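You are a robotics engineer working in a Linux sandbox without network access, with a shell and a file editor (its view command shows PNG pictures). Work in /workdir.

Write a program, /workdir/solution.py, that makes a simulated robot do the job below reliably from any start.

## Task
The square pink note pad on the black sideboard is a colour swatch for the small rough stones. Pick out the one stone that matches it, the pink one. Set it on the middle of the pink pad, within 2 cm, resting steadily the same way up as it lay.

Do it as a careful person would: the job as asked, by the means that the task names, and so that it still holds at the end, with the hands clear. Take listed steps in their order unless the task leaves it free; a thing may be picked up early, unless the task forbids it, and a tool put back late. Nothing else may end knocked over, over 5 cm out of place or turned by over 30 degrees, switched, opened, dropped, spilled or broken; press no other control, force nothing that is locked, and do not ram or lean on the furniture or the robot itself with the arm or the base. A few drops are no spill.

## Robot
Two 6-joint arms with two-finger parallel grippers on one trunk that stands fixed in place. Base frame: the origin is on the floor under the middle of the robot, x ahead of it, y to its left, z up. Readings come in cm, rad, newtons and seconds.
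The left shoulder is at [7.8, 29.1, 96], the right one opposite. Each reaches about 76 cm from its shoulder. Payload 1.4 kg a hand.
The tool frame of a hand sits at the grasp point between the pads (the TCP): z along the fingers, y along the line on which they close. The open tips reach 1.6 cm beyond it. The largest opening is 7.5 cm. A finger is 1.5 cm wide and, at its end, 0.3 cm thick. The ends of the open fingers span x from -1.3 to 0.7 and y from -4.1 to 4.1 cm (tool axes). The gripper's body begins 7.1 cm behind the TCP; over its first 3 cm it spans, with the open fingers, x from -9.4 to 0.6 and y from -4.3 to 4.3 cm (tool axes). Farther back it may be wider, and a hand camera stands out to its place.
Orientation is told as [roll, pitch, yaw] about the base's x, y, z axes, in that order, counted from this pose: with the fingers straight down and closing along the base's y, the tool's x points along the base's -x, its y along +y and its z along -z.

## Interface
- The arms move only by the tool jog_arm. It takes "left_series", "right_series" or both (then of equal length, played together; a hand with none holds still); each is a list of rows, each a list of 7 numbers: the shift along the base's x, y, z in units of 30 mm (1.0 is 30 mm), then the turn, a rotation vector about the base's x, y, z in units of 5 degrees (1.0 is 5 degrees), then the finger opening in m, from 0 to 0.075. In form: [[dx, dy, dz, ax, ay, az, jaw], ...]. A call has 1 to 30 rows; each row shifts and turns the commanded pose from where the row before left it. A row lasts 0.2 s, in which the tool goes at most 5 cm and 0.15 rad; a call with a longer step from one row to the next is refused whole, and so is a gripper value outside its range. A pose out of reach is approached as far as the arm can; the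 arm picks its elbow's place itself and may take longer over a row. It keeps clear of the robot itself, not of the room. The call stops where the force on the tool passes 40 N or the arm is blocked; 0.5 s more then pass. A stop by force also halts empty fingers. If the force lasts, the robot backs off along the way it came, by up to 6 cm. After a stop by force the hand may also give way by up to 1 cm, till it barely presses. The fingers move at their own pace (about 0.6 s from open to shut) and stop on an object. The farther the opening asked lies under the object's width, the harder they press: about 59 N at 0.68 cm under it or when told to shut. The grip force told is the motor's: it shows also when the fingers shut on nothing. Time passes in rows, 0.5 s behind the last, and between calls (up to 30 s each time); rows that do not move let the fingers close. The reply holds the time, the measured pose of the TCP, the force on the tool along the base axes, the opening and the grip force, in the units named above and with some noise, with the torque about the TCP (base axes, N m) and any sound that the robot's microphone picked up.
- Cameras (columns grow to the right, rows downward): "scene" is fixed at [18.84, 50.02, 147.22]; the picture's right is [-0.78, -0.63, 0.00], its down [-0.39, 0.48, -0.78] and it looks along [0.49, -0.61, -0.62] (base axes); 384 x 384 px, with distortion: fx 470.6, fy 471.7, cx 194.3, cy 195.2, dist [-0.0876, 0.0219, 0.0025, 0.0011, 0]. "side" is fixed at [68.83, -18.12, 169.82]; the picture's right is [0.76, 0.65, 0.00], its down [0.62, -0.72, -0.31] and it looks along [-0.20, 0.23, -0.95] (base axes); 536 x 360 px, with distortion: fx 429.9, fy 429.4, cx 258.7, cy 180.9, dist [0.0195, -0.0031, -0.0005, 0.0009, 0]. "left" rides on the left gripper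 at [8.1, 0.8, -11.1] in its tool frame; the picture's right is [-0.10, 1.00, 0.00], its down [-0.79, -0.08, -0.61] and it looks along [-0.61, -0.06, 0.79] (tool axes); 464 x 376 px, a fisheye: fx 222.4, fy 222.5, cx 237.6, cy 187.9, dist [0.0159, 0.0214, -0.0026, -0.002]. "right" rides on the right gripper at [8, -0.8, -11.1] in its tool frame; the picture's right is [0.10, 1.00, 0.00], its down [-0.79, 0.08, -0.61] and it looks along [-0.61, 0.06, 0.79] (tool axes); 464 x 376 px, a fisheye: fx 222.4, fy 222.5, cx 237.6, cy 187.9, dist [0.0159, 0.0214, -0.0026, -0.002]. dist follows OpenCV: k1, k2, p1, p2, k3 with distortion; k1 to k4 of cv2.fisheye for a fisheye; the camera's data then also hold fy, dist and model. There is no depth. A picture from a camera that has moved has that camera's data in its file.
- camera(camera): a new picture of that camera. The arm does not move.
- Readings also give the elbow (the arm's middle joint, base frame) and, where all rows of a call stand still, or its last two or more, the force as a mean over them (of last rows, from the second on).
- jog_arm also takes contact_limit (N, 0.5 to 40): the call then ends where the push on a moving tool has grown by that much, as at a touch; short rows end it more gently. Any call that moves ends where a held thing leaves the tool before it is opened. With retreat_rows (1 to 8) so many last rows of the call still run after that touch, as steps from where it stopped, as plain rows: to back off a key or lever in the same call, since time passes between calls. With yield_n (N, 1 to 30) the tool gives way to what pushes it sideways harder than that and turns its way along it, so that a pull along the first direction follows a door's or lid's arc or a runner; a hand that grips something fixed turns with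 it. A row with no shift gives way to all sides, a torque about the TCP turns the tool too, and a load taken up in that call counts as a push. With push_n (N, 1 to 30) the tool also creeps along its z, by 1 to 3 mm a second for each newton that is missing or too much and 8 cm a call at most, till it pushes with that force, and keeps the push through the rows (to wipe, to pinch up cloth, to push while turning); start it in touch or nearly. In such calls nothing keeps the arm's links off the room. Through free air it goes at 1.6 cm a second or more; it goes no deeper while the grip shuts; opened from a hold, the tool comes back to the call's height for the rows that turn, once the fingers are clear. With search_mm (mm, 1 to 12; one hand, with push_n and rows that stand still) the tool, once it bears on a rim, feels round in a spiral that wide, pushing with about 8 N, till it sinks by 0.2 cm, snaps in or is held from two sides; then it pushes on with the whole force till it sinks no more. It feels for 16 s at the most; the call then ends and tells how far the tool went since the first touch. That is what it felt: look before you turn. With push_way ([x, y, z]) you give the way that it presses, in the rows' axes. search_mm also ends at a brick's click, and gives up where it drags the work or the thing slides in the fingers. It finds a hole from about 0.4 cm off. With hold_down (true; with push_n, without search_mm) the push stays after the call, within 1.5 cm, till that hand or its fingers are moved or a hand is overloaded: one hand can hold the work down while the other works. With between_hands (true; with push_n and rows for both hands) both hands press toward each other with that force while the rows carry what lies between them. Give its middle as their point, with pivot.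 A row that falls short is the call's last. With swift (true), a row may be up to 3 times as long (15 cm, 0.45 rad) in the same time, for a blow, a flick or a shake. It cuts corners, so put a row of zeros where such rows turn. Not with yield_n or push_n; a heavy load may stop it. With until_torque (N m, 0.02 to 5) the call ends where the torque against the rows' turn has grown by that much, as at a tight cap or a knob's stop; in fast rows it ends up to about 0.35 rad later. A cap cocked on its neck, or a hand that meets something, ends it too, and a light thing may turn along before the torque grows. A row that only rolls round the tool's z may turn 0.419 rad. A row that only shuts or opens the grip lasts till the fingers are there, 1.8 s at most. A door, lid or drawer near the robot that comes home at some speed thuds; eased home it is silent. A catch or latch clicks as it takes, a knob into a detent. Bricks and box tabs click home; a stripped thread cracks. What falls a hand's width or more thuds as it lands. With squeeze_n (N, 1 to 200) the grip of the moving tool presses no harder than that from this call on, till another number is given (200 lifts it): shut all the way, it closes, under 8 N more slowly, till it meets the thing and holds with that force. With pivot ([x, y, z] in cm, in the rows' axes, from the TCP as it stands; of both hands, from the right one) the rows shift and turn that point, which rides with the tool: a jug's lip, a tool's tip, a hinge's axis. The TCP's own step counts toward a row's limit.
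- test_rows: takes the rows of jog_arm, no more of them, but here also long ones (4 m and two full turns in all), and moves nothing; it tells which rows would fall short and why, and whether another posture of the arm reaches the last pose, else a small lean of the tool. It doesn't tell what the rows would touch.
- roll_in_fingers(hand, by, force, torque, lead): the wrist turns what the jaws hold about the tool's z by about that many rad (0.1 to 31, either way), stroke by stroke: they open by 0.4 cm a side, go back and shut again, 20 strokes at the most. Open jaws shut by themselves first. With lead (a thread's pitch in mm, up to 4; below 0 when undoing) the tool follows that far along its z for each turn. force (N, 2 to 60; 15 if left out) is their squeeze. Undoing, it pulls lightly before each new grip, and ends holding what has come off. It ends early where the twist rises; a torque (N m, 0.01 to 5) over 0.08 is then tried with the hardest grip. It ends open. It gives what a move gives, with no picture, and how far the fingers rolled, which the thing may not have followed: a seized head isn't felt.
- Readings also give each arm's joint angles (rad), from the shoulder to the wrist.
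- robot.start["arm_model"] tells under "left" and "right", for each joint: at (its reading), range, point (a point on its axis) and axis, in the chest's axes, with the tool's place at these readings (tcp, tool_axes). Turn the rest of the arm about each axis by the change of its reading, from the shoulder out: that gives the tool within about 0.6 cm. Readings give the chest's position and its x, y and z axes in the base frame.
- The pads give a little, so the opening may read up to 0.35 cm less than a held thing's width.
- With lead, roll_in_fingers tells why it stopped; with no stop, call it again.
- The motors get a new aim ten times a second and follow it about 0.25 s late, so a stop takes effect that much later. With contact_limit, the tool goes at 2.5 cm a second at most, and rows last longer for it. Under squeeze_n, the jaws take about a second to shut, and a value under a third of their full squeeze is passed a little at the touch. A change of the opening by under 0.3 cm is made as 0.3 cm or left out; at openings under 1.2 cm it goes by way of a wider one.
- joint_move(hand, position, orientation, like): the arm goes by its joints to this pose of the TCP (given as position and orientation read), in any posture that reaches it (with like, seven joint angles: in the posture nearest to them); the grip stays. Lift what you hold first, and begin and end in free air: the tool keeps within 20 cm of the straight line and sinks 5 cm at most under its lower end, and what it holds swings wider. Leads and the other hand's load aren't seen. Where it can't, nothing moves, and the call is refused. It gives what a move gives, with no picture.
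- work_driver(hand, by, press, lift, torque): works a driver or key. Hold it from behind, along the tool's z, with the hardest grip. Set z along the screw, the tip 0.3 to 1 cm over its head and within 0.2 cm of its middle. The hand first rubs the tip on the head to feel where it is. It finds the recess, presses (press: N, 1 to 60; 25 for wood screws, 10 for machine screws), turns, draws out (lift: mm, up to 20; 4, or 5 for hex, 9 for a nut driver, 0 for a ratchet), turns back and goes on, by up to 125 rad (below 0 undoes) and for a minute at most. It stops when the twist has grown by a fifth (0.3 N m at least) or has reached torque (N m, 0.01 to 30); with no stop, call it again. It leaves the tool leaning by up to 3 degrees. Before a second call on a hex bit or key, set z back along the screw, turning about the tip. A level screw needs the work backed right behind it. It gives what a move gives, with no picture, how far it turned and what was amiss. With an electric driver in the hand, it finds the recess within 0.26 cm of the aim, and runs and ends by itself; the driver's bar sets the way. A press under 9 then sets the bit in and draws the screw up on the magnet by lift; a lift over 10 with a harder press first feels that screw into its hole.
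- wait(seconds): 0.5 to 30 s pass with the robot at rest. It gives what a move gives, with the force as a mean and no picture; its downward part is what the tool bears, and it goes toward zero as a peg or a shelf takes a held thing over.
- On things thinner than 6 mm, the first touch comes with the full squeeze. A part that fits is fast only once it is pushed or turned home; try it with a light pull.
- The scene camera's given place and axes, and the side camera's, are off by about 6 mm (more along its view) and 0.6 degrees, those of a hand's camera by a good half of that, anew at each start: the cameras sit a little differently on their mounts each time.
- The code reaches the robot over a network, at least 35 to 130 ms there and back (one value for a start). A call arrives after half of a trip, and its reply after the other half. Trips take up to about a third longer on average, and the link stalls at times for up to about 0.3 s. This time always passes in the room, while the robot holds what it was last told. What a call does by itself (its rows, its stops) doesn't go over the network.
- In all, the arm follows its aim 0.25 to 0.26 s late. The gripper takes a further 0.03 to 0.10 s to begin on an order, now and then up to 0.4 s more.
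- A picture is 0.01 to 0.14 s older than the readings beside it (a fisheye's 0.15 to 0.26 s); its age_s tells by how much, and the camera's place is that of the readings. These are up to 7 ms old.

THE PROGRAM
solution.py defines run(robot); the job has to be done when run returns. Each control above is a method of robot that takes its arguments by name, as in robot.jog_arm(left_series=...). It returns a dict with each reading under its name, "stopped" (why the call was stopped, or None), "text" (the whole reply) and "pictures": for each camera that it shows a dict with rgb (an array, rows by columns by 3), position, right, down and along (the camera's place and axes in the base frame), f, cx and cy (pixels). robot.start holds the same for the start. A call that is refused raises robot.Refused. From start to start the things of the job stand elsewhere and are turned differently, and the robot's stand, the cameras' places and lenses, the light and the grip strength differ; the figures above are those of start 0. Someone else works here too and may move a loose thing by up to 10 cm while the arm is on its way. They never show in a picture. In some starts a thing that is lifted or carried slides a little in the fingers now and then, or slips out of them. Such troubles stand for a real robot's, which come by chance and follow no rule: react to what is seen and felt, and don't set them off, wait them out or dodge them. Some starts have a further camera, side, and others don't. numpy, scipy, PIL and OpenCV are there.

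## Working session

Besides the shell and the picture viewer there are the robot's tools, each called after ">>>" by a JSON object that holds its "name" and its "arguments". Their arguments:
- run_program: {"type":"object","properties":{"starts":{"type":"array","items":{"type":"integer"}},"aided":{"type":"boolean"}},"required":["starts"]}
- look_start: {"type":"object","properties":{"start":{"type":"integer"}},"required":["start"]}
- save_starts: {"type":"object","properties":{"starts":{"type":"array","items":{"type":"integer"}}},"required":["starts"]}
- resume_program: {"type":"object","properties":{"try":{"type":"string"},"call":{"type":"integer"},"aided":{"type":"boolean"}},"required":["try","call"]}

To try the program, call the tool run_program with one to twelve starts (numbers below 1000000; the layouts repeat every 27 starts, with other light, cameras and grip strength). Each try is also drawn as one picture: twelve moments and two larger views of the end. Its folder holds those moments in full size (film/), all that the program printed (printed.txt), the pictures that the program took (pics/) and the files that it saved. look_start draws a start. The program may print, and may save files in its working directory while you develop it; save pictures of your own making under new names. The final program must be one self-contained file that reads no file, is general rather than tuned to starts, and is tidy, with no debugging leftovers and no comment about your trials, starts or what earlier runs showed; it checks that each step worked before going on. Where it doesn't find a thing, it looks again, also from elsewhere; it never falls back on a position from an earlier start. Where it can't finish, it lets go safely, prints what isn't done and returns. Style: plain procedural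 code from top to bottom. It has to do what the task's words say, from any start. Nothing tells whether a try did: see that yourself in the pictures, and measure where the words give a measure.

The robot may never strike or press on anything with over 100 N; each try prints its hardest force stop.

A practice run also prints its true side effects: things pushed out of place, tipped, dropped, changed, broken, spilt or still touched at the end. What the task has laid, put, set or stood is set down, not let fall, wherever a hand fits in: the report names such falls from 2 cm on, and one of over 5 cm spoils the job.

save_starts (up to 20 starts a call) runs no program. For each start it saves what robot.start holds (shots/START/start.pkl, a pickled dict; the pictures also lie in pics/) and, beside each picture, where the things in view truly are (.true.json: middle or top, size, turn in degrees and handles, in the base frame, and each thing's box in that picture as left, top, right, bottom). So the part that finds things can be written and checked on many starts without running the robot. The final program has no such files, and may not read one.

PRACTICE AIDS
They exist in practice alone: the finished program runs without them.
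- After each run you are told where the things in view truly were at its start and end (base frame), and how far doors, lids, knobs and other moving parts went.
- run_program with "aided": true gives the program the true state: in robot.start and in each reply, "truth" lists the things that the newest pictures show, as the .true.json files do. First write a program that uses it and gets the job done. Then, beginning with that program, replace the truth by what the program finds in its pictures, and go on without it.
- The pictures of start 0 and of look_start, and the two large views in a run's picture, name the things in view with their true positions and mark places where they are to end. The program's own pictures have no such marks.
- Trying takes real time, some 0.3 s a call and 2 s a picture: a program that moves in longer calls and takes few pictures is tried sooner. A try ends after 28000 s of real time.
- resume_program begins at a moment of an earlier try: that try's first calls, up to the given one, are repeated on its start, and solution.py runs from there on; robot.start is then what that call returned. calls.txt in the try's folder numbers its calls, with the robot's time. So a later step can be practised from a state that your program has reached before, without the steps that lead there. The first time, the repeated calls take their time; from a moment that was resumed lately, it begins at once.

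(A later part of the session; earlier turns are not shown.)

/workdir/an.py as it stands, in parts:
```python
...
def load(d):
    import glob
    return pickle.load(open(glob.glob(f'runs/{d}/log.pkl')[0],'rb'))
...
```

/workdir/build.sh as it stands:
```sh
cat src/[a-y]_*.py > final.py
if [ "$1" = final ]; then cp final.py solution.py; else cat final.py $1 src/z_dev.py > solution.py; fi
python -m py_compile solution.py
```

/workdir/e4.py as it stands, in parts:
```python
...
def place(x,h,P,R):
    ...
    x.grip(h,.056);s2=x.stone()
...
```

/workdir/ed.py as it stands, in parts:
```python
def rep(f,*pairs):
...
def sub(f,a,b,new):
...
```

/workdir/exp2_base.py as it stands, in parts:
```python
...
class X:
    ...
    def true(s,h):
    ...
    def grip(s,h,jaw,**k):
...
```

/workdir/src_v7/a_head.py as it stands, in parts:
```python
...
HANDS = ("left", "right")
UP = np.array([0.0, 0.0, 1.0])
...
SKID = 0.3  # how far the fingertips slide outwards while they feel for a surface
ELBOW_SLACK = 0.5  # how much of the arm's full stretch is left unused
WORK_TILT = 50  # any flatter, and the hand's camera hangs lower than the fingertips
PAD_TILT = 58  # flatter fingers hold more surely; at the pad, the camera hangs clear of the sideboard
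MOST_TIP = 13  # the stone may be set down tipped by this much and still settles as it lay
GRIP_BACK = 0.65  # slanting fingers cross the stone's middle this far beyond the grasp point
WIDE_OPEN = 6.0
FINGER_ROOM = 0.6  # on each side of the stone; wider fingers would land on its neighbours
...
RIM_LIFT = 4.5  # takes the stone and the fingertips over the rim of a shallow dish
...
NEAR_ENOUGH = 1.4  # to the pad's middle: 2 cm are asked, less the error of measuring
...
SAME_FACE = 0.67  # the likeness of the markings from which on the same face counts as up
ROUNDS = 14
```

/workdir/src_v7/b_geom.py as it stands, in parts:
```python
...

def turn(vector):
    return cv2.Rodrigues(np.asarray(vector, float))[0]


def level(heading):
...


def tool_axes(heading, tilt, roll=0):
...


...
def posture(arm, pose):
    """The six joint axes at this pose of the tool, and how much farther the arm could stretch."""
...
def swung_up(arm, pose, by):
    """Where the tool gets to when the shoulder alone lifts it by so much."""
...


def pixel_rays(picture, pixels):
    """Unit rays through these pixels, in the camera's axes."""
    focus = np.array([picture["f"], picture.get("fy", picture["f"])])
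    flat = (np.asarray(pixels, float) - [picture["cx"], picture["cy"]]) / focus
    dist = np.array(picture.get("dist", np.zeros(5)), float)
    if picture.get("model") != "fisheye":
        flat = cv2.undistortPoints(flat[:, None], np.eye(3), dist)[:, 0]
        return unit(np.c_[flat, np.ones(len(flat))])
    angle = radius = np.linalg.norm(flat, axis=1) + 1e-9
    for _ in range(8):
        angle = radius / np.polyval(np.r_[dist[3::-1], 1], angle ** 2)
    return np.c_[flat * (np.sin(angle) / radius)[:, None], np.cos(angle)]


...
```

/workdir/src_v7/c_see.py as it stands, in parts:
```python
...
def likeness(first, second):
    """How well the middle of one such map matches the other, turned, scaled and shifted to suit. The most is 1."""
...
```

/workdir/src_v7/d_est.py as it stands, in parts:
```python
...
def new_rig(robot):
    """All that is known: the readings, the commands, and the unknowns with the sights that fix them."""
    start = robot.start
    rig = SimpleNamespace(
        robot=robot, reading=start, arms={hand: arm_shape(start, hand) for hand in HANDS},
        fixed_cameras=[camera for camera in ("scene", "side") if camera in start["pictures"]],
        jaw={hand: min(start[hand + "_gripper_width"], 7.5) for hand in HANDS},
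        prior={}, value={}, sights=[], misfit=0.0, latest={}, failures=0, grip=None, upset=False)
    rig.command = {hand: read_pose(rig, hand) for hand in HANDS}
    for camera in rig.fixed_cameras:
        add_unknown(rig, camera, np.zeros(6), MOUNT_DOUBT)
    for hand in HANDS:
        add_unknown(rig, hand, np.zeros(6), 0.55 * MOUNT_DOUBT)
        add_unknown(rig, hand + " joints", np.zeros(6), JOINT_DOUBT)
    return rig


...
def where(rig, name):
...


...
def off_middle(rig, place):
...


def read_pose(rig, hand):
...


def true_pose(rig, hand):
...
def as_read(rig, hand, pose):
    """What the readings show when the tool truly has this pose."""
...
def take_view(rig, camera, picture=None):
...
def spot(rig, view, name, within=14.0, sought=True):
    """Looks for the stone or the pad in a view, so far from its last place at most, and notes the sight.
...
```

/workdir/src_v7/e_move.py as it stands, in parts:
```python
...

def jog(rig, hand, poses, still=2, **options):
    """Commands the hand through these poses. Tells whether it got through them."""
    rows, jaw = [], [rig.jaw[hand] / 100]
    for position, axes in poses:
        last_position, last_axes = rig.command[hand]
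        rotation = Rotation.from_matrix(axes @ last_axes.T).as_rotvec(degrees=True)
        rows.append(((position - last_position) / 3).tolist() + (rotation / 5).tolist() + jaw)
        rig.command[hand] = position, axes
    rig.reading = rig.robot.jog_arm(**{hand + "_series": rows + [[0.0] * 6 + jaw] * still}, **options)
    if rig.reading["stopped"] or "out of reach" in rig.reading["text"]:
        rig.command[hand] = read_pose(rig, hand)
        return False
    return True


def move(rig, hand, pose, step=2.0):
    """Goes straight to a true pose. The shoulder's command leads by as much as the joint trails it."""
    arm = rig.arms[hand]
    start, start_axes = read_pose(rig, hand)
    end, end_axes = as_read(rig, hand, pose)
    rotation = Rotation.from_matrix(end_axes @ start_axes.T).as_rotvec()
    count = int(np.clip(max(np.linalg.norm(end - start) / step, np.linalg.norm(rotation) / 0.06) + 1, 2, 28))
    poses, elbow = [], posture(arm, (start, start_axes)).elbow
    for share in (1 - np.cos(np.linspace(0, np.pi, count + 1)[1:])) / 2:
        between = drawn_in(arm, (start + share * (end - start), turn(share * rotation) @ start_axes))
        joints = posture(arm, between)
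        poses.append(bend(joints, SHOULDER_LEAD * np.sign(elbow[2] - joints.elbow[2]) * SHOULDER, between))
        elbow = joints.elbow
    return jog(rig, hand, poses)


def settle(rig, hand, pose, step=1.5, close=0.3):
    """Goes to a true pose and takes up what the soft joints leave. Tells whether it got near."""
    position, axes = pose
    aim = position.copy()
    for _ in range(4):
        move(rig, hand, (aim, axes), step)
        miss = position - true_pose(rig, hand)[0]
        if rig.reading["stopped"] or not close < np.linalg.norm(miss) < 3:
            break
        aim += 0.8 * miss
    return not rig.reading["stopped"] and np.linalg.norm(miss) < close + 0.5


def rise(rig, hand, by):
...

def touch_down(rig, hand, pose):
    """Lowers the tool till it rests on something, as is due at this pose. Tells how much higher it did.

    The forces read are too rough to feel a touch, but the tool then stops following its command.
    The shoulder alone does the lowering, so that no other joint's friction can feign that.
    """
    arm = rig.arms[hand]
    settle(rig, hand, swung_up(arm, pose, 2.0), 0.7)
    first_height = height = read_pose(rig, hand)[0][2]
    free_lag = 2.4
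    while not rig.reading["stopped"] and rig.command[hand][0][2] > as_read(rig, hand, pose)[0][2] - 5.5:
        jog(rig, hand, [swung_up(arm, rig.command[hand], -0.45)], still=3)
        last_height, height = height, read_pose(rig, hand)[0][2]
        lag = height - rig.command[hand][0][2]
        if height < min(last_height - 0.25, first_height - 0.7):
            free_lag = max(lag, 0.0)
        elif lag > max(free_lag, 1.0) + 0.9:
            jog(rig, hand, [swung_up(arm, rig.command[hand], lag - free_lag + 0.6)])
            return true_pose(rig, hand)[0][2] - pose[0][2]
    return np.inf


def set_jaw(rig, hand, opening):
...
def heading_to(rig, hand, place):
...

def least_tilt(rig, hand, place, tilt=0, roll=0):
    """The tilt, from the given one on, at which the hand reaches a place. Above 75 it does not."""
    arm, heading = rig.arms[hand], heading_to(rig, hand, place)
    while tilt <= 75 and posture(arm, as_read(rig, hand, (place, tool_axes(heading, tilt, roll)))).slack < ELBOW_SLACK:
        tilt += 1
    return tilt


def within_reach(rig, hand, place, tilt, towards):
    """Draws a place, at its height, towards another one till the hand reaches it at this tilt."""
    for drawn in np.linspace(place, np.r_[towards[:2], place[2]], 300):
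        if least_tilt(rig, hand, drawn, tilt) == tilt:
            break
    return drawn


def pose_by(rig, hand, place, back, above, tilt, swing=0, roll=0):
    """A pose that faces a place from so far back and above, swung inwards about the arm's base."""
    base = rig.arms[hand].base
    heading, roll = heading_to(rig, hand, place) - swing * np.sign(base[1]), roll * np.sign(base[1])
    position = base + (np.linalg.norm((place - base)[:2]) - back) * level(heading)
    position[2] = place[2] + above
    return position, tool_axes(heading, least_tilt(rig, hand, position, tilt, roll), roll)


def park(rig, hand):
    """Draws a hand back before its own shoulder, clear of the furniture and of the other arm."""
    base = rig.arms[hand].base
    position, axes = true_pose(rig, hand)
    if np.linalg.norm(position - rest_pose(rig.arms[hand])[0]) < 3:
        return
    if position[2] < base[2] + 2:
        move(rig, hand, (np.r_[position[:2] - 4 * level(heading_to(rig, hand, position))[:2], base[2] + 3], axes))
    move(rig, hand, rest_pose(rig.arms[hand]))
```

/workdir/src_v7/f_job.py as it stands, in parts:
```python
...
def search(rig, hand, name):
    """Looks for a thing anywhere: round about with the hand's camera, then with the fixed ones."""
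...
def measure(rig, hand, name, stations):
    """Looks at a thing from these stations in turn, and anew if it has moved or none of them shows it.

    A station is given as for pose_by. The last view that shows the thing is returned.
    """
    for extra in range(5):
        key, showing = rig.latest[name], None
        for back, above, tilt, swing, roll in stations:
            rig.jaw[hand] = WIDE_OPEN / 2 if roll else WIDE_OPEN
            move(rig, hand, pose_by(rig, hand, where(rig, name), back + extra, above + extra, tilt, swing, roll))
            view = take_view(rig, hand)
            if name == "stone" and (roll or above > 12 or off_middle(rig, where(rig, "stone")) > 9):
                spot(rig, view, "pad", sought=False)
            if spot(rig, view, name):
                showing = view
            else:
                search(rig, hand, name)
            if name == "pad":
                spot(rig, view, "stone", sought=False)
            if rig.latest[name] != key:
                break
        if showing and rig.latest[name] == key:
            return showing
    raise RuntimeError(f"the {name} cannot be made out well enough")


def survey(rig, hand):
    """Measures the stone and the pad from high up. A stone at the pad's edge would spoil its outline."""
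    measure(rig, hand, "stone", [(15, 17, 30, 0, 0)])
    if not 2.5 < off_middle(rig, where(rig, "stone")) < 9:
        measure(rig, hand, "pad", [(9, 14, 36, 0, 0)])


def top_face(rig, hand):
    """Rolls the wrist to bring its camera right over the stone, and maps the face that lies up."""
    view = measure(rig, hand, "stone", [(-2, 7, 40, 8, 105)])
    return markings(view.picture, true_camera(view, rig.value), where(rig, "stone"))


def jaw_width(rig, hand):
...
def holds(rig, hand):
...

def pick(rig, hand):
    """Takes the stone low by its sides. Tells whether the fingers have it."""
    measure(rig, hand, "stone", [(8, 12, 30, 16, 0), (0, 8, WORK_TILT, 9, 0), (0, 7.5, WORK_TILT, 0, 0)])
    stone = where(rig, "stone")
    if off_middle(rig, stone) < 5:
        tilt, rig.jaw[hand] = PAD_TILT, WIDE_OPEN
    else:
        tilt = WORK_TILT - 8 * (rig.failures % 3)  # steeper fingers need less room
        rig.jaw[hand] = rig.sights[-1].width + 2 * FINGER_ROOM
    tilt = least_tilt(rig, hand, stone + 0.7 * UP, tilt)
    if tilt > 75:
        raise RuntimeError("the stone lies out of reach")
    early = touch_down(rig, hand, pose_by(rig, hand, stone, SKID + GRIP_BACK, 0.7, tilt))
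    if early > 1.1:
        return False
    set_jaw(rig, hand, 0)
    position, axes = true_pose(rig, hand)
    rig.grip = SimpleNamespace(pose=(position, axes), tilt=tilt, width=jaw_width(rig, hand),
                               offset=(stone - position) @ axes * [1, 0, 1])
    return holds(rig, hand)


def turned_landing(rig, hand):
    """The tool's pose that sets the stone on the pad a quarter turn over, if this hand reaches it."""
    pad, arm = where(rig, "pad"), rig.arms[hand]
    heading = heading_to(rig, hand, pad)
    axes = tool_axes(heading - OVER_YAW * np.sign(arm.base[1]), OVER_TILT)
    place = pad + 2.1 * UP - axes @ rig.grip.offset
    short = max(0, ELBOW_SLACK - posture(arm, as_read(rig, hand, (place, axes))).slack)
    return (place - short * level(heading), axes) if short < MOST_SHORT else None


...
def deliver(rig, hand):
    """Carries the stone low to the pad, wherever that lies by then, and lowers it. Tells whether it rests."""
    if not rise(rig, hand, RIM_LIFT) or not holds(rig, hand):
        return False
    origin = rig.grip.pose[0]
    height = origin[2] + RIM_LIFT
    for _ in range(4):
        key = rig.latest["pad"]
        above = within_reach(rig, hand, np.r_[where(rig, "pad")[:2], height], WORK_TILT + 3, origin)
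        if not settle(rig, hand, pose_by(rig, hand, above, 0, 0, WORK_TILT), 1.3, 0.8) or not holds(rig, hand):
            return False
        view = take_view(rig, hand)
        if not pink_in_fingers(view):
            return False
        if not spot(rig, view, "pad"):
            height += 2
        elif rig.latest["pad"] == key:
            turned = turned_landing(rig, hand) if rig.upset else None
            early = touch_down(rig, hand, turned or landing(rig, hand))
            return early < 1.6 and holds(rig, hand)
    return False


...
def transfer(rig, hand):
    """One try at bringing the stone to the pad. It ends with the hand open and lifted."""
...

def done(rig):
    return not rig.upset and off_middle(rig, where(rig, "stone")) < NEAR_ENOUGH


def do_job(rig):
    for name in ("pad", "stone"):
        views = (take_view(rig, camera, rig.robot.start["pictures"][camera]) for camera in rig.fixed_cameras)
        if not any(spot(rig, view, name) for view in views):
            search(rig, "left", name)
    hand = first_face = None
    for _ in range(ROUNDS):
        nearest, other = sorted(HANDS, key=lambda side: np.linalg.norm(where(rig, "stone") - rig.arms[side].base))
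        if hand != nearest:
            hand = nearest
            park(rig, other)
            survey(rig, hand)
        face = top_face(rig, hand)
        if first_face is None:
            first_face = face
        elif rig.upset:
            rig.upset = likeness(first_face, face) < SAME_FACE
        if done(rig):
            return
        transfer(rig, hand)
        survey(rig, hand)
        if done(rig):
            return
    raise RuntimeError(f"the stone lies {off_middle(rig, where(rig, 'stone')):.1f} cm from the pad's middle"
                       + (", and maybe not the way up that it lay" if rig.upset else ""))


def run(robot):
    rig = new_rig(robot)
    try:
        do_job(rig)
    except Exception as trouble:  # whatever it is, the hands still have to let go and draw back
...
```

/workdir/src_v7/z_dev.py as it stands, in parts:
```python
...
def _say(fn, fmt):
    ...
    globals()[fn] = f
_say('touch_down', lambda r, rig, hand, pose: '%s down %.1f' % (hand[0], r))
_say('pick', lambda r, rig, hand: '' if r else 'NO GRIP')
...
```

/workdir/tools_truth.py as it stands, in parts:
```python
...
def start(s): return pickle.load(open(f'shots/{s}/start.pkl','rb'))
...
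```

```bash
cd /workdir && cat > e6.py <<'E'
from ed import *
rep('a_head.py','''MOST_TIP = 13 ''','''ASTRAY_TILT, ASTRAY_YAW = 46, 40  # for a stone dropped on the way; the hand's camera then clears the pad
MOST_TIP = 13 ''')
rep('b_geom.py','''def turn(vector):''','''def capped(vector, most):
    return vector * most / max(np.linalg.norm(vector), most)


def turn(vector):''',
'''def pixel_rays(''','''def backed(pose, by):
    """The pose, drawn back along the fingers."""
    return pose[0] - by * pose[1][:, 2], pose[1]


def pixel_rays(''')
rep('d_est.py','failures=0, grip=None,','failures=0, home=None, grip=None,')
sub('e_move.py','def jog(','def move(','''def jog(rig, hand, poses, still=2, **options):
    """Commands the hand through these poses. Tells whether it got through them."""
    rows, jaw = [], [rig.jaw[hand] / 100]
    position, axes = rig.command[hand]
    for next_position, next_axes in poses:
        shift = capped(next_position - position, 4.8)
        rotation = capped(Rotation.from_matrix(next_axes @ axes.T).as_rotvec(), 0.145)
        rows.append((shift / 3).tolist() + (np.degrees(rotation) / 5).tolist() + jaw)
        position, axes = position + shift, turn(rotation) @ axes
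    rig.reading = rig.robot.jog_arm(**{hand + "_series": rows + [[0.0] * 6 + jaw] * still}, **options)
    through = not rig.reading["stopped"] and "out of reach" not in rig.reading["text"]
    rig.command[hand] = (position, axes) if through else read_pose(rig, hand)
    return through


''')
rep('e_move.py','''    aim = position.copy()
    for _ in range(4):
        move(rig, hand, (aim, axes), step)
''','''    lead = np.zeros(3)
    for _ in range(4):
        move(rig, hand, (position + lead, axes), step)
''','''        aim += 0.8 * miss
''','''        lead = capped(lead + 0.8 * miss, 2.5)
''',
'def touch_down(rig, hand, pose):','def touch_down(rig, hand, pose, above=2.0):',
'''    settle(rig, hand, swung_up(arm, pose, 2.0), 0.7)
''','''    settle(rig, hand, swung_up(arm, pose, above), 0.7)
    if true_pose(rig, hand)[0][2] > pose[0][2] + above + 1:
        return np.inf
''')
sub('e_move.py','def least_tilt(','def within_reach(','''def least_tilt(rig, hand, place, tilt=0, roll=0, yaw=0):
    """The tilt, from the given one on, at which the hand reaches a place. Above 75 it does not."""
    arm, heading = rig.arms[hand], heading_to(rig, hand, place) + yaw
    while tilt <= 75 and posture(arm, as_read(rig, hand, (place, tool_axes(heading, tilt, roll)))).slack < ELBOW_SLACK:
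        tilt += 1
    return tilt


''')
sub('e_move.py','def pose_by(','def park(','''def pose_by(rig, hand, place, back, above, tilt, swing=0, roll=0, yaw=0):
    """A pose that faces a place from so far back and above.

    It is swung inwards about the arm's base, and yawed to the left about the place.
    """
    base = rig.arms[hand].base
    heading, roll = heading_to(rig, hand, place) - swing * np.sign(base[1]), roll * np.sign(base[1])
    position = base + np.linalg.norm((place - base)[:2]) * level(heading) - back * level(heading + yaw)
    position[2] = place[2] + above
    return position, tool_axes(heading + yaw, least_tilt(rig, hand, position, tilt, roll, yaw), roll)


''')
rep('f_job.py','''        for back, above, tilt, swing, roll in stations:
            rig.jaw[hand] = WIDE_OPEN / 2 if roll else WIDE_OPEN
            move(rig, hand, pose_by(rig, hand, where(rig, name), back + extra, above + extra, tilt, swing, roll))
''','''        for back, above, tilt, swing, roll, yaw in stations:
            rig.jaw[hand] = WIDE_OPEN / 2 if roll else WIDE_OPEN
            move(rig, hand, pose_by(rig, hand, where(rig, name), back + extra, above + extra, tilt, swing, roll, yaw))
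''','[(15, 17, 30, 0, 0)]','[(15, 17, 30, 0, 0, 0)]','[(9, 14, 36, 0, 0)]','[(9, 14, 36, 0, 0, 0)]','[(-2, 7, 40, 8, 105)]','[(-2, 7, 40, 8, 105, 0)]')
sub('f_job.py','def pick(','def turned_landing(','''def astray(rig):
    """Whether the stone has dropped on the way. It may then lie at the dish's rim, or partly under it."""
    stone = where(rig, "stone")
    return rig.upset and np.linalg.norm((stone - rig.home)[:2]) > 8 and off_middle(rig, stone) > 4.2


def yaw_homewards(rig, hand):
    """The yaw that faces the stone's first place, as far as the hand reaches, and so the rim between them."""
    stone = where(rig, "stone")
    x, y, _ = (rig.home - stone) @ turn(UP * np.radians(heading_to(rig, hand, stone)))
    wanted = np.clip(np.degrees(np.arctan2(y, x)), -ASTRAY_YAW, ASTRAY_YAW) * (1, 0, 0.5)[rig.failures % 3]
    reached = (yaw for yaw in np.linspace(wanted, 0, 21)
               if least_tilt(rig, hand, stone + 0.7 * UP, ASTRAY_TILT, yaw=yaw) == ASTRAY_TILT)
    return next(reached, 0)


def pick(rig, hand):
    """Takes the stone low by its sides. Tells whether the fingers have it."""
    stray = astray(rig)
    yaw = yaw_homewards(rig, hand) if stray else 0
    stations = [(8, 12, 30, 16, 0, 0), (0, 8, WORK_TILT, 9, 0, 0), (0, 7.5, WORK_TILT, 0, 0, 0)]
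    measure(rig, hand, "stone", stations + [(1, 7.5, WORK_TILT, 0, 0, yaw)] * bool(yaw))
    stone = where(rig, "stone")
    if off_middle(rig, stone) < 4.2:
        tilt, rig.jaw[hand] = PAD_TILT, WIDE_OPEN
    else:
        tilt = ASTRAY_TILT if stray else WORK_TILT - 8 * (rig.failures % 3)  # steeper fingers need less room
        rig.jaw[hand] = rig.sights[-1].width + 2 * FINGER_ROOM
    tilt = least_tilt(rig, hand, stone + 0.7 * UP, tilt, yaw=yaw)
    if tilt > 75:
        raise RuntimeError("the stone lies out of reach")
    if rig.home is None:
        rig.home = stone
    pose = pose_by(rig, hand, stone, SKID + GRIP_BACK, 0.7, tilt, yaw=yaw)
    if stray:  # going in and out along their own line, the fingers pass under a rim
        settle(rig, hand, backed(swung_up(rig.arms[hand], pose, 1.0), 3.5), 1.0)
    if touch_down(rig, hand, pose, 1.0 if stray else 2.0) < 1.1:
        set_jaw(rig, hand, 0)
        position, axes = true_pose(rig, hand)
        rig.grip = SimpleNamespace(pose=(position, axes), tilt=tilt, width=jaw_width(rig, hand), stray=stray,
                                   offset=(stone - position) @ axes * [1, 0, 1])
    if stray and rig.jaw[hand] == 0 and not holds(rig, hand):
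        set_jaw(rig, hand, rig.sights[-1].width + 2 * FINGER_ROOM)
    if stray:
        move(rig, hand, backed(true_pose(rig, hand), 3.0), 0.7)
    return holds(rig, hand)


''')
rep('f_job.py','''    if not rise(rig, hand, RIM_LIFT) or not holds(rig, hand):
        return False
    origin = rig.grip.pose[0]
    height = origin[2] + RIM_LIFT
''','''    origin = rig.grip.pose[0]
    height = origin[2] + RIM_LIFT
    if not rise(rig, hand, height - true_pose(rig, hand)[0][2]) or not holds(rig, hand):
        return False
''','turned_landing(rig, hand) if rig.upset else None','turned_landing(rig, hand) if rig.upset and not rig.grip.stray else None')
sub('f_job.py','def done(rig):','    raise RuntimeError(f"the stone lies {off','''def done(rig):
    return not rig.upset and off_middle(rig, where(rig, "stone")) < NEAR_ENOUGH


def hands_by_fitness(rig):
    """Both hands, the one that reaches the stone better first. A stone astray is best taken from the pad's side."""
    stone = where(rig, "stone")
    side = (stone + where(rig, "pad")) / 2 if astray(rig) else stone
    return sorted(HANDS, key=lambda hand: (least_tilt(rig, hand, stone + 0.7 * UP, WORK_TILT),
                                           np.linalg.norm(side - rig.arms[hand].base)))


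def do_job(rig):
    for name in ("pad", "stone"):
        views = (take_view(rig, camera, rig.robot.start["pictures"][camera]) for camera in rig.fixed_cameras)
        if not any(spot(rig, view, name) for view in views):
            search(rig, "left", name)
    hand = first_face = None
    for _ in range(ROUNDS):
        best, other = hands_by_fitness(rig)
        if hand != best:
            hand = best
            park(rig, other)
            survey(rig, hand)
        if first_face is None:
            first_face = top_face(rig, hand)
        elif rig.upset and not astray(rig):
            rig.upset = likeness(first_face, top_face(rig, hand)) < SAME_FACE
        if done(rig):
            return
        transfer(rig, hand)
        survey(rig, hand)
        if done(rig):
            return
''')
rep('z_dev.py',"_say('touch_down', lambda r, rig, hand, pose: '%s down %.1f' % (hand[0], r))","_say('touch_down', lambda r, rig, hand, pose, *a: '%s down %.1f' % (hand[0], r))\n_say('yaw_homewards', lambda r, rig, hand: 'yaw %.0f' % r)")
E
python e6.py && cat > x_drop.py <<'E'

# practice only: lets the stone go during the first carry, near the dish's rim
_settle = settle
ONCE = [True]
def settle(rig, hand, pose, step=1.5, close=0.3):
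    if ONCE[0] and close == 0.8:
        ONCE[0] = False
        k = int(abs(rig.robot.start['left_position'][0]) * 100) % 5
        a, b = true_pose(rig, hand)[0], pose[0]
        centre = rig.home + [2.6, -3.6, 0]
        for s in np.linspace(0, 1, 200):
            p = a + s * (b - a)
            if np.linalg.norm((p + 0.7 * level(heading_to(rig, hand, p)) - centre)[:2]) > 12.6 + 0.5 * k: break
        _settle(rig, hand, pose_by(rig, hand, p, 0, 0, WORK_TILT), step, close)
        print('LET FALL', k, end='; ')
        set_jaw(rig, hand, 4.5)
        return False
    return _settle(rig, hand, pose, step, close)
E
sh build.sh x_drop.py; python - <<'E'
import json,glob
for s in range(27):
    T={}
    for f in glob.glob(f'/workdir/shots/{s}/pics/*.true.json'):
        d=json.load(open(f))
        for t in (d if isinstance(d,list) else d.get('things',[])): T[t['name']]=t
    try:
        a=T['rhodonite stone']['centre'];p=T['sticky notes']
        print(s,a[:2],p['centre'][:2],p.get('yaw'),'dist dish %.1f'%((a[0]+2.6-p['centre'][0])**2+(a[1]-3.6-p['centre'][1])**2)**.5)
    except Exception as e: print(s,e)
E
```

```text
0 [66.4, 16.1] [62.3, -16.8] -86.0 dist dish 30.1
1 [66.4, 11.1] [60.0, -12.9] 85.0 dist dish 22.3
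2 [66.4, 11.1] [61.9, -13.7] -160.0 dist dish 22.4
3 [66.4, 16.1] [60.2, -9.5] 42.0 dist dish 23.7
4 [66.4, 16.1] [60.9, -6.7] 158.0 dist dish 20.8
5 [66.4, 6.1] [61.9, -14.6] 2.0 dist dish 18.5
6 [66.4, 6.1] [59.9, -17.1] -36.0 dist dish 21.6
7 [66.4, 16.1] [61.3, -17.1] -83.0 dist dish 30.6
8 [51.4, 16.1] [48.0, -11.8] 16.0 dist dish 25.0
9 [66.4, 11.1] [59.8, -17.3] -148.0 dist dish 26.5
10 [66.4, 16.1] [59.3, -15.8] -18.0 dist dish 29.9
11 [66.4, 6.1] [62.3, -17.0] -145.0 dist dish 20.6
12 [66.4, 16.1] [62.6, -12.0] 59.0 dist dish 25.3
13 [66.4, 11.1] [59.4, -13.8] 173.0 dist dish 23.4
14 [61.4, 11.1] [57.5, -11.1] 61.0 dist dish 19.7
15 [66.4, 16.1] [60.9, -6.0] 88.0 dist dish 20.2
16 [61.4, 16.1] [55.6, -6.3] 87.0 dist dish 20.6
17 [66.4, 11.1] [60.3, -16.5] 77.0 dist dish 25.5
18 [66.4, 16.1] [62.7, -6.3] -87.0 dist dish 19.8
19 [66.4, 16.1] [61.8, -12.0] -168.0 dist dish 25.5
20 [66.4, 16.1] [62.6, -6.6] 98.0 dist dish 20.1
21 [61.4, 11.1] [55.3, -22.2] 35.0 dist dish 30.9
22 [61.4, 16.1] [55.3, -14.3] -125.0 dist dish 28.2
23 [66.4, 6.1] [59.1, -18.1] 179.0 dist dish 22.9
24 [66.4, 6.1] [61.2, -18.2] -85.0 dist dish 22.1
25 [61.4, 16.1] [56.9, -13.1] 142.0 dist dish 26.6
26 [66.4, 11.1] [60.8, -17.0] -52.0 dist dish 25.8
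```

>>> {"name": "run_program", "arguments": {"starts": [32,59,31,41,42,45,38,28], "aided": true}}

```text
start 32: the program ran to its end; ended at 158 s after 78 calls; force stops 0; side effects: none; picture: runs/031_start32/film.png
truly, at the start (base frame, cm): rhodonite stone middle [66.4, 6.1, 83.5], turned -144.0 degrees; sticky notes middle [61.9, -14.6, 82.5], turned 2.0 degrees; quartz stone middle [64.7, 1.1, 83.5], turned -72.0 degrees
truly, at the end (base frame, cm): rhodonite stone middle [63.1, -14.3, 84.0], turned 177.0 degrees; sticky notes middle [61.9, -14.8, 82.5], turned 1.0 degrees; malachite stone middle [59.5, -40.0, 82.9], turned -90.0 degrees; coral piece middle [63.4, 21.3, 86.8], turned -90.0 degrees; table flag middle [66.5, -45.7, 105.5], turned 40.0 degrees
truly, parts that move: black sideboard top drawer slides from 0 (shut) to 280 (open) mm: 0 at the start, 0 to 0 on the way, 0 at the end; salt lamp switch turns from 0 (shut) to 50 (open) degrees: 50 at the start, 50 to 50 on the way, 50 at the end
l off 21.2
; l down 0.3; LET FALL 2; UNDELIVERED LOST; l off 5.1
; r off 5.3
; yaw 40; SEARCHED stone; r down 0.1; r down 0.3; r off 1.1
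; T0 like 0.89;

start 59: the program ran to its end; ended at 160 s after 80 calls; force stops 0; side effects: none; picture: runs/031_start59/film.png
truly, at the start (base frame, cm): rhodonite stone middle [66.4, 6.1, 83.5], turned -144.0 degrees; sticky notes middle [61.9, -14.6, 82.5], turned 2.0 degrees; malachite stone middle [59.5, -40.0, 82.9], turned -90.0 degrees; quartz stone middle [64.7, 1.1, 83.5], turned -72.0 degrees
truly, at the end (base frame, cm): rhodonite stone middle [61.9, -14.7, 84.0], turned 164.0 degrees; sticky notes middle [61.8, -15.4, 82.5], turned 1.0 degrees; malachite stone middle [59.5, -40.0, 82.9], turned -90.0 degrees; coral piece middle [63.4, 21.3, 86.8], turned -90.0 degrees; table flag middle [66.5, -45.7, 105.5], turned 40.0 degrees
truly, parts that move: salt lamp switch turns from 0 (shut) to 50 (open) degrees: 50 at the start, 50 to 50 on the way, 50 at the end; black sideboard top drawer slides from 0 (shut) to 280 (open) mm: 0 at the start, 0 to 0 on the way, 0 at the end
l off 21.1
; l down -0.0; LET FALL 4; UNDELIVERED LOST; l off 5.5
; r off 5.3
; yaw 40; r down 0.5; r down 0.0; r off 0.6
; T0 like 0.85;

start 31: the program ran to its end; ended at 238 s after 124 calls; force stops 0; side effects: none; picture: runs/031_start31/film.png
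truly, at the start (base frame, cm): rhodonite stone middle [66.4, 16.1, 83.5], turned -144.0 degrees; sticky notes middle [60.9, -6.7, 82.5], turned 158.0 degrees; coral piece middle [63.4, 31.3, 86.8], turned -90.0 degrees; quartz stone middle [64.7, 11.1, 83.5], turned -72.0 degrees; malachite stone middle [59.5, -30.0, 82.9], turned -90.0 degrees; stone dish middle [69.0, 12.5, 83.9], turned -90.0 degrees; quartz stone middle [69.0, 8.0, 83.7], turned 0.0 degrees
truly, at the end (base frame, cm): rhodonite stone middle [60.8, -6.6, 84.0], turned -172.0 degrees; sticky notes middle [60.9, -6.7, 82.5], turned 158.0 degrees; malachite stone middle [59.5, -30.0, 82.9], turned -90.0 degrees; coral piece middle [63.4, 31.3, 86.8], turned -90.0 degrees; table flag middle [66.5, -35.7, 105.5], turned 40.0 degrees; pyrite cluster middle [62.8, -42.5, 83.9], turned -90.0 degrees; small pot middle [60.5, -53.0, 85.1], turned -90.0 degrees
truly, parts that move: black sideboard top drawer slides from 0 (shut) to 280 (open) mm: 0 at the start, 0 to 0 on the way, 0 at the end; salt lamp switch turns from 0 (shut) to 50 (open) degrees: 50 at the start, 50 to 50 on the way, 50 at the end
l off 23.9
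; l down 0.1; LET FALL 3; UNDELIVERED LOST; l off 14.0
; r off 13.9
; yaw 0; r down 0.6; UNDELIVERED LOST; r off 15.9
; l off 16.3
; T0 like 0.96; l down 0.2; l down 0.0; l off 0.1
;

start 41: the program ran to its end; ended at 251 s after 126 calls; force stops 0; side effects: none; picture: runs/031_start41/film.png
truly, at the start (base frame, cm): rhodonite stone middle [61.4, 11.1, 83.5], turned -144.0 degrees; sticky notes middle [57.5, -11.1, 82.5], turned 61.0 degrees; coral piece middle [58.4, 26.3, 86.8], turned -90.0 degrees; quartz stone middle [59.7, 6.1, 83.5], turned -72.0 degrees; stone dish middle [64.0, 7.5, 83.9], turned -90.0 degrees; quartz stone middle [64.0, 3.0, 83.7], turned 0.0 degrees; obsidian stone middle [66.6, 11.1, 83.6], turned 144.0 degrees; malachite stone middle [54.5, -35.0, 82.9], turned -90.0 degrees; agate stone middle [68.3, 6.1, 83.4], turned 72.0 degrees
truly, at the end (base frame, cm): rhodonite stone middle [57.8, -11.3, 84.0], turned -117.0 degrees; sticky notes middle [58.1, -10.9, 82.5], turned 62.0 degrees; malachite stone middle [54.5, -35.0, 82.9], turned -90.0 degrees; coral piece middle [58.4, 26.3, 86.8], turned -90.0 degrees; table flag middle [61.5, -40.7, 105.5], turned 40.0 degrees; pyrite cluster middle [57.9, -47.5, 83.9], turned -90.0 degrees; small pot middle [55.5, -58.0, 85.1], turned -90.0 degrees
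truly, parts that move: black sideboard top drawer slides from 0 (shut) to 280 (open) mm: 0 at the start, 0 to 0 on the way, 0 at the end; salt lamp switch turns from 0 (shut) to 50 (open) degrees: 50 at the start, 50 to 50 on the way, 50 at the end
l off 22.3
; l down -0.1; LET FALL 0; UNDELIVERED LOST; l off 5.0
; r off 5.0
; yaw 40; r down -0.2; r down -0.1; r off 1.1
; T118 like 0.54; r down -0.3; turn; r down -0.9; r off 0.8
; T0 like 0.80;

start 42: the program ran to its end; ended at 160 s after 79 calls; force stops 0; side effects: none; picture: runs/031_start42/film.png
truly, at the start (base frame, cm): rhodonite stone middle [66.4, 16.1, 83.5], turned -144.0 degrees; sticky notes middle [60.9, -6.0, 82.5], turned 88.0 degrees; malachite stone middle [59.5, -30.0, 82.9], turned -90.0 degrees; coral piece middle [63.4, 31.3, 86.8], turned -90.0 degrees
truly, at the end (base frame, cm): rhodonite stone middle [60.2, -5.9, 84.0], turned 134.0 degrees; sticky notes middle [60.9, -6.2, 82.5], turned 87.0 degrees; malachite stone middle [59.5, -30.0, 82.9], turned -90.0 degrees; coral piece middle [63.4, 31.3, 86.8], turned -90.0 degrees; table flag middle [66.5, -35.7, 105.5], turned 40.0 degrees; pyrite cluster middle [62.9, -42.5, 83.9], turned -90.0 degrees; small pot middle [60.5, -53.0, 85.1], turned -90.0 degrees
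truly, parts that move: black sideboard top drawer slides from 0 (shut) to 280 (open) mm: 0 at the start, 0 to 0 on the way, 0 at the end; salt lamp switch turns from 0 (shut) to 50 (open) degrees: 50 at the start, 50 to 50 on the way, 50 at the end
l off 23.0
; l down -0.3; LET FALL 3; UNDELIVERED LOST; l off 7.9
; r off 7.7
; yaw 8; r down 0.5; r down 0.4; r off 0.8
; T0 like 0.84;

start 45: the program ran to its end; ended at 170 s after 85 calls; force stops 0; side effects: none; picture: runs/031_start45/film.png
truly, at the start (base frame, cm): rhodonite stone middle [66.4, 16.1, 83.5], turned -144.0 degrees; sticky notes middle [62.7, -6.3, 82.5], turned -87.0 degrees; quartz stone middle [64.7, 11.1, 83.5], turned -72.0 degrees; coral piece middle [63.4, 31.3, 86.8], turned -90.0 degrees; stone dish middle [69.0, 12.5, 83.9], turned -90.0 degrees; malachite stone middle [59.5, -30.0, 82.9], turned -90.0 degrees; quartz stone middle [69.0, 8.0, 83.7], turned 0.0 degrees
truly, at the end (base frame, cm): rhodonite stone middle [62.3, -6.5, 84.0], turned 158.0 degrees; sticky notes middle [62.7, -7.3, 82.5], turned -86.0 degrees; malachite stone middle [59.5, -30.0, 82.9], turned -90.0 degrees; coral piece middle [63.4, 31.3, 86.8], turned -90.0 degrees; table flag middle [66.5, -35.7, 105.5], turned 40.0 degrees; pyrite cluster middle [62.8, -42.5, 83.9], turned -90.0 degrees; small pot middle [60.5, -53.0, 85.1], turned -90.0 degrees
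truly, parts that move: salt lamp switch turns from 0 (shut) to 50 (open) degrees: 50 at the start, 50 to 50 on the way, 50 at the end; black sideboard top drawer slides from 0 (shut) to 280 (open) mm: 0 at the start, 0 to 0 on the way, 0 at the end
l off 22.8
; l down -0.1; LET FALL 4; UNDELIVERED LOST; l off 5.7
; r off 5.6
; yaw 34; r down 0.4; r down -0.1; r off 0.8
; T0 like 0.84;

start 38: the program ran to its end; ended at 290 s after 148 calls; force stops 0; side effects: none; picture: runs/031_start38/film.png
truly, at the start (base frame, cm): rhodonite stone middle [66.4, 6.1, 83.5], turned -144.0 degrees; sticky notes middle [62.3, -17.0, 82.5], turned -145.0 degrees; quartz stone middle [64.7, 1.1, 83.5], turned -72.0 degrees; malachite stone middle [59.5, -40.0, 82.9], turned -90.0 degrees; coral piece middle [63.4, 21.3, 86.8], turned -90.0 degrees
truly, at the end (base frame, cm): rhodonite stone middle [62.0, -17.4, 84.0], turned -176.0 degrees; sticky notes middle [62.3, -17.1, 82.5], turned -145.0 degrees; coral piece middle [63.4, 21.3, 86.8], turned -90.0 degrees; malachite stone middle [59.5, -40.0, 82.9], turned -90.0 degrees
truly, parts that move: black sideboard top drawer slides from 0 (shut) to 280 (open) mm: 0 at the start, 0 to 0 on the way, 0 at the end; salt lamp switch turns from 0 (shut) to 50 (open) degrees: 50 at the start, 50 to 50 on the way, 50 at the end
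l off 23.8
; l down 0.5; LET FALL 3; UNDELIVERED LOST; l off 13.1
; r off 13.1
; yaw 28; SEARCHED stone; r down 0.2; NO GRIP; r off 12.9
; yaw 0; r down 0.2; NO GRIP; r off 14.8
; yaw 0; r down -0.2; r down -0.5; r off 0.4
; T0 like 0.73;

start 28: the program ran to its end; ended at 255 s after 133 calls; force stops 0; side effects: none; picture: runs/031_start28/film.png
truly, at the start (base frame, cm): rhodonite stone middle [66.4, 11.1, 83.5], turned -144.0 degrees; sticky notes middle [60.0, -12.9, 82.5], turned 85.0 degrees; coral piece middle [63.4, 26.3, 86.8], turned -90.0 degrees
truly, at the end (base frame, cm): rhodonite stone middle [58.9, -12.2, 84.0], turned -66.0 degrees; sticky notes middle [59.9, -13.5, 82.5], turned 88.0 degrees; malachite stone middle [59.5, -35.0, 82.9], turned -90.0 degrees; coral piece middle [63.4, 26.3, 86.8], turned -90.0 degrees; table flag middle [66.5, -40.7, 105.5], turned 40.0 degrees; pyrite cluster middle [62.9, -47.5, 83.9], turned -90.0 degrees
truly, parts that move: black sideboard top drawer slides from 0 (shut) to 280 (open) mm: 0 at the start, 0 to 0 on the way, 0 at the end; salt lamp switch turns from 0 (shut) to 50 (open) degrees: 50 at the start, 50 to 50 on the way, 50 at the end
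l off 25.2
; l down 0.4; LET FALL 0; UNDELIVERED LOST; l off 5.4
; r off 5.7
; yaw 40; r down -0.5; r down -0.1; r off 1.2
; T172 like 0.53; r down -0.3; turn; r down -0.2; r off 1.3
; T0 like 0.89;
```

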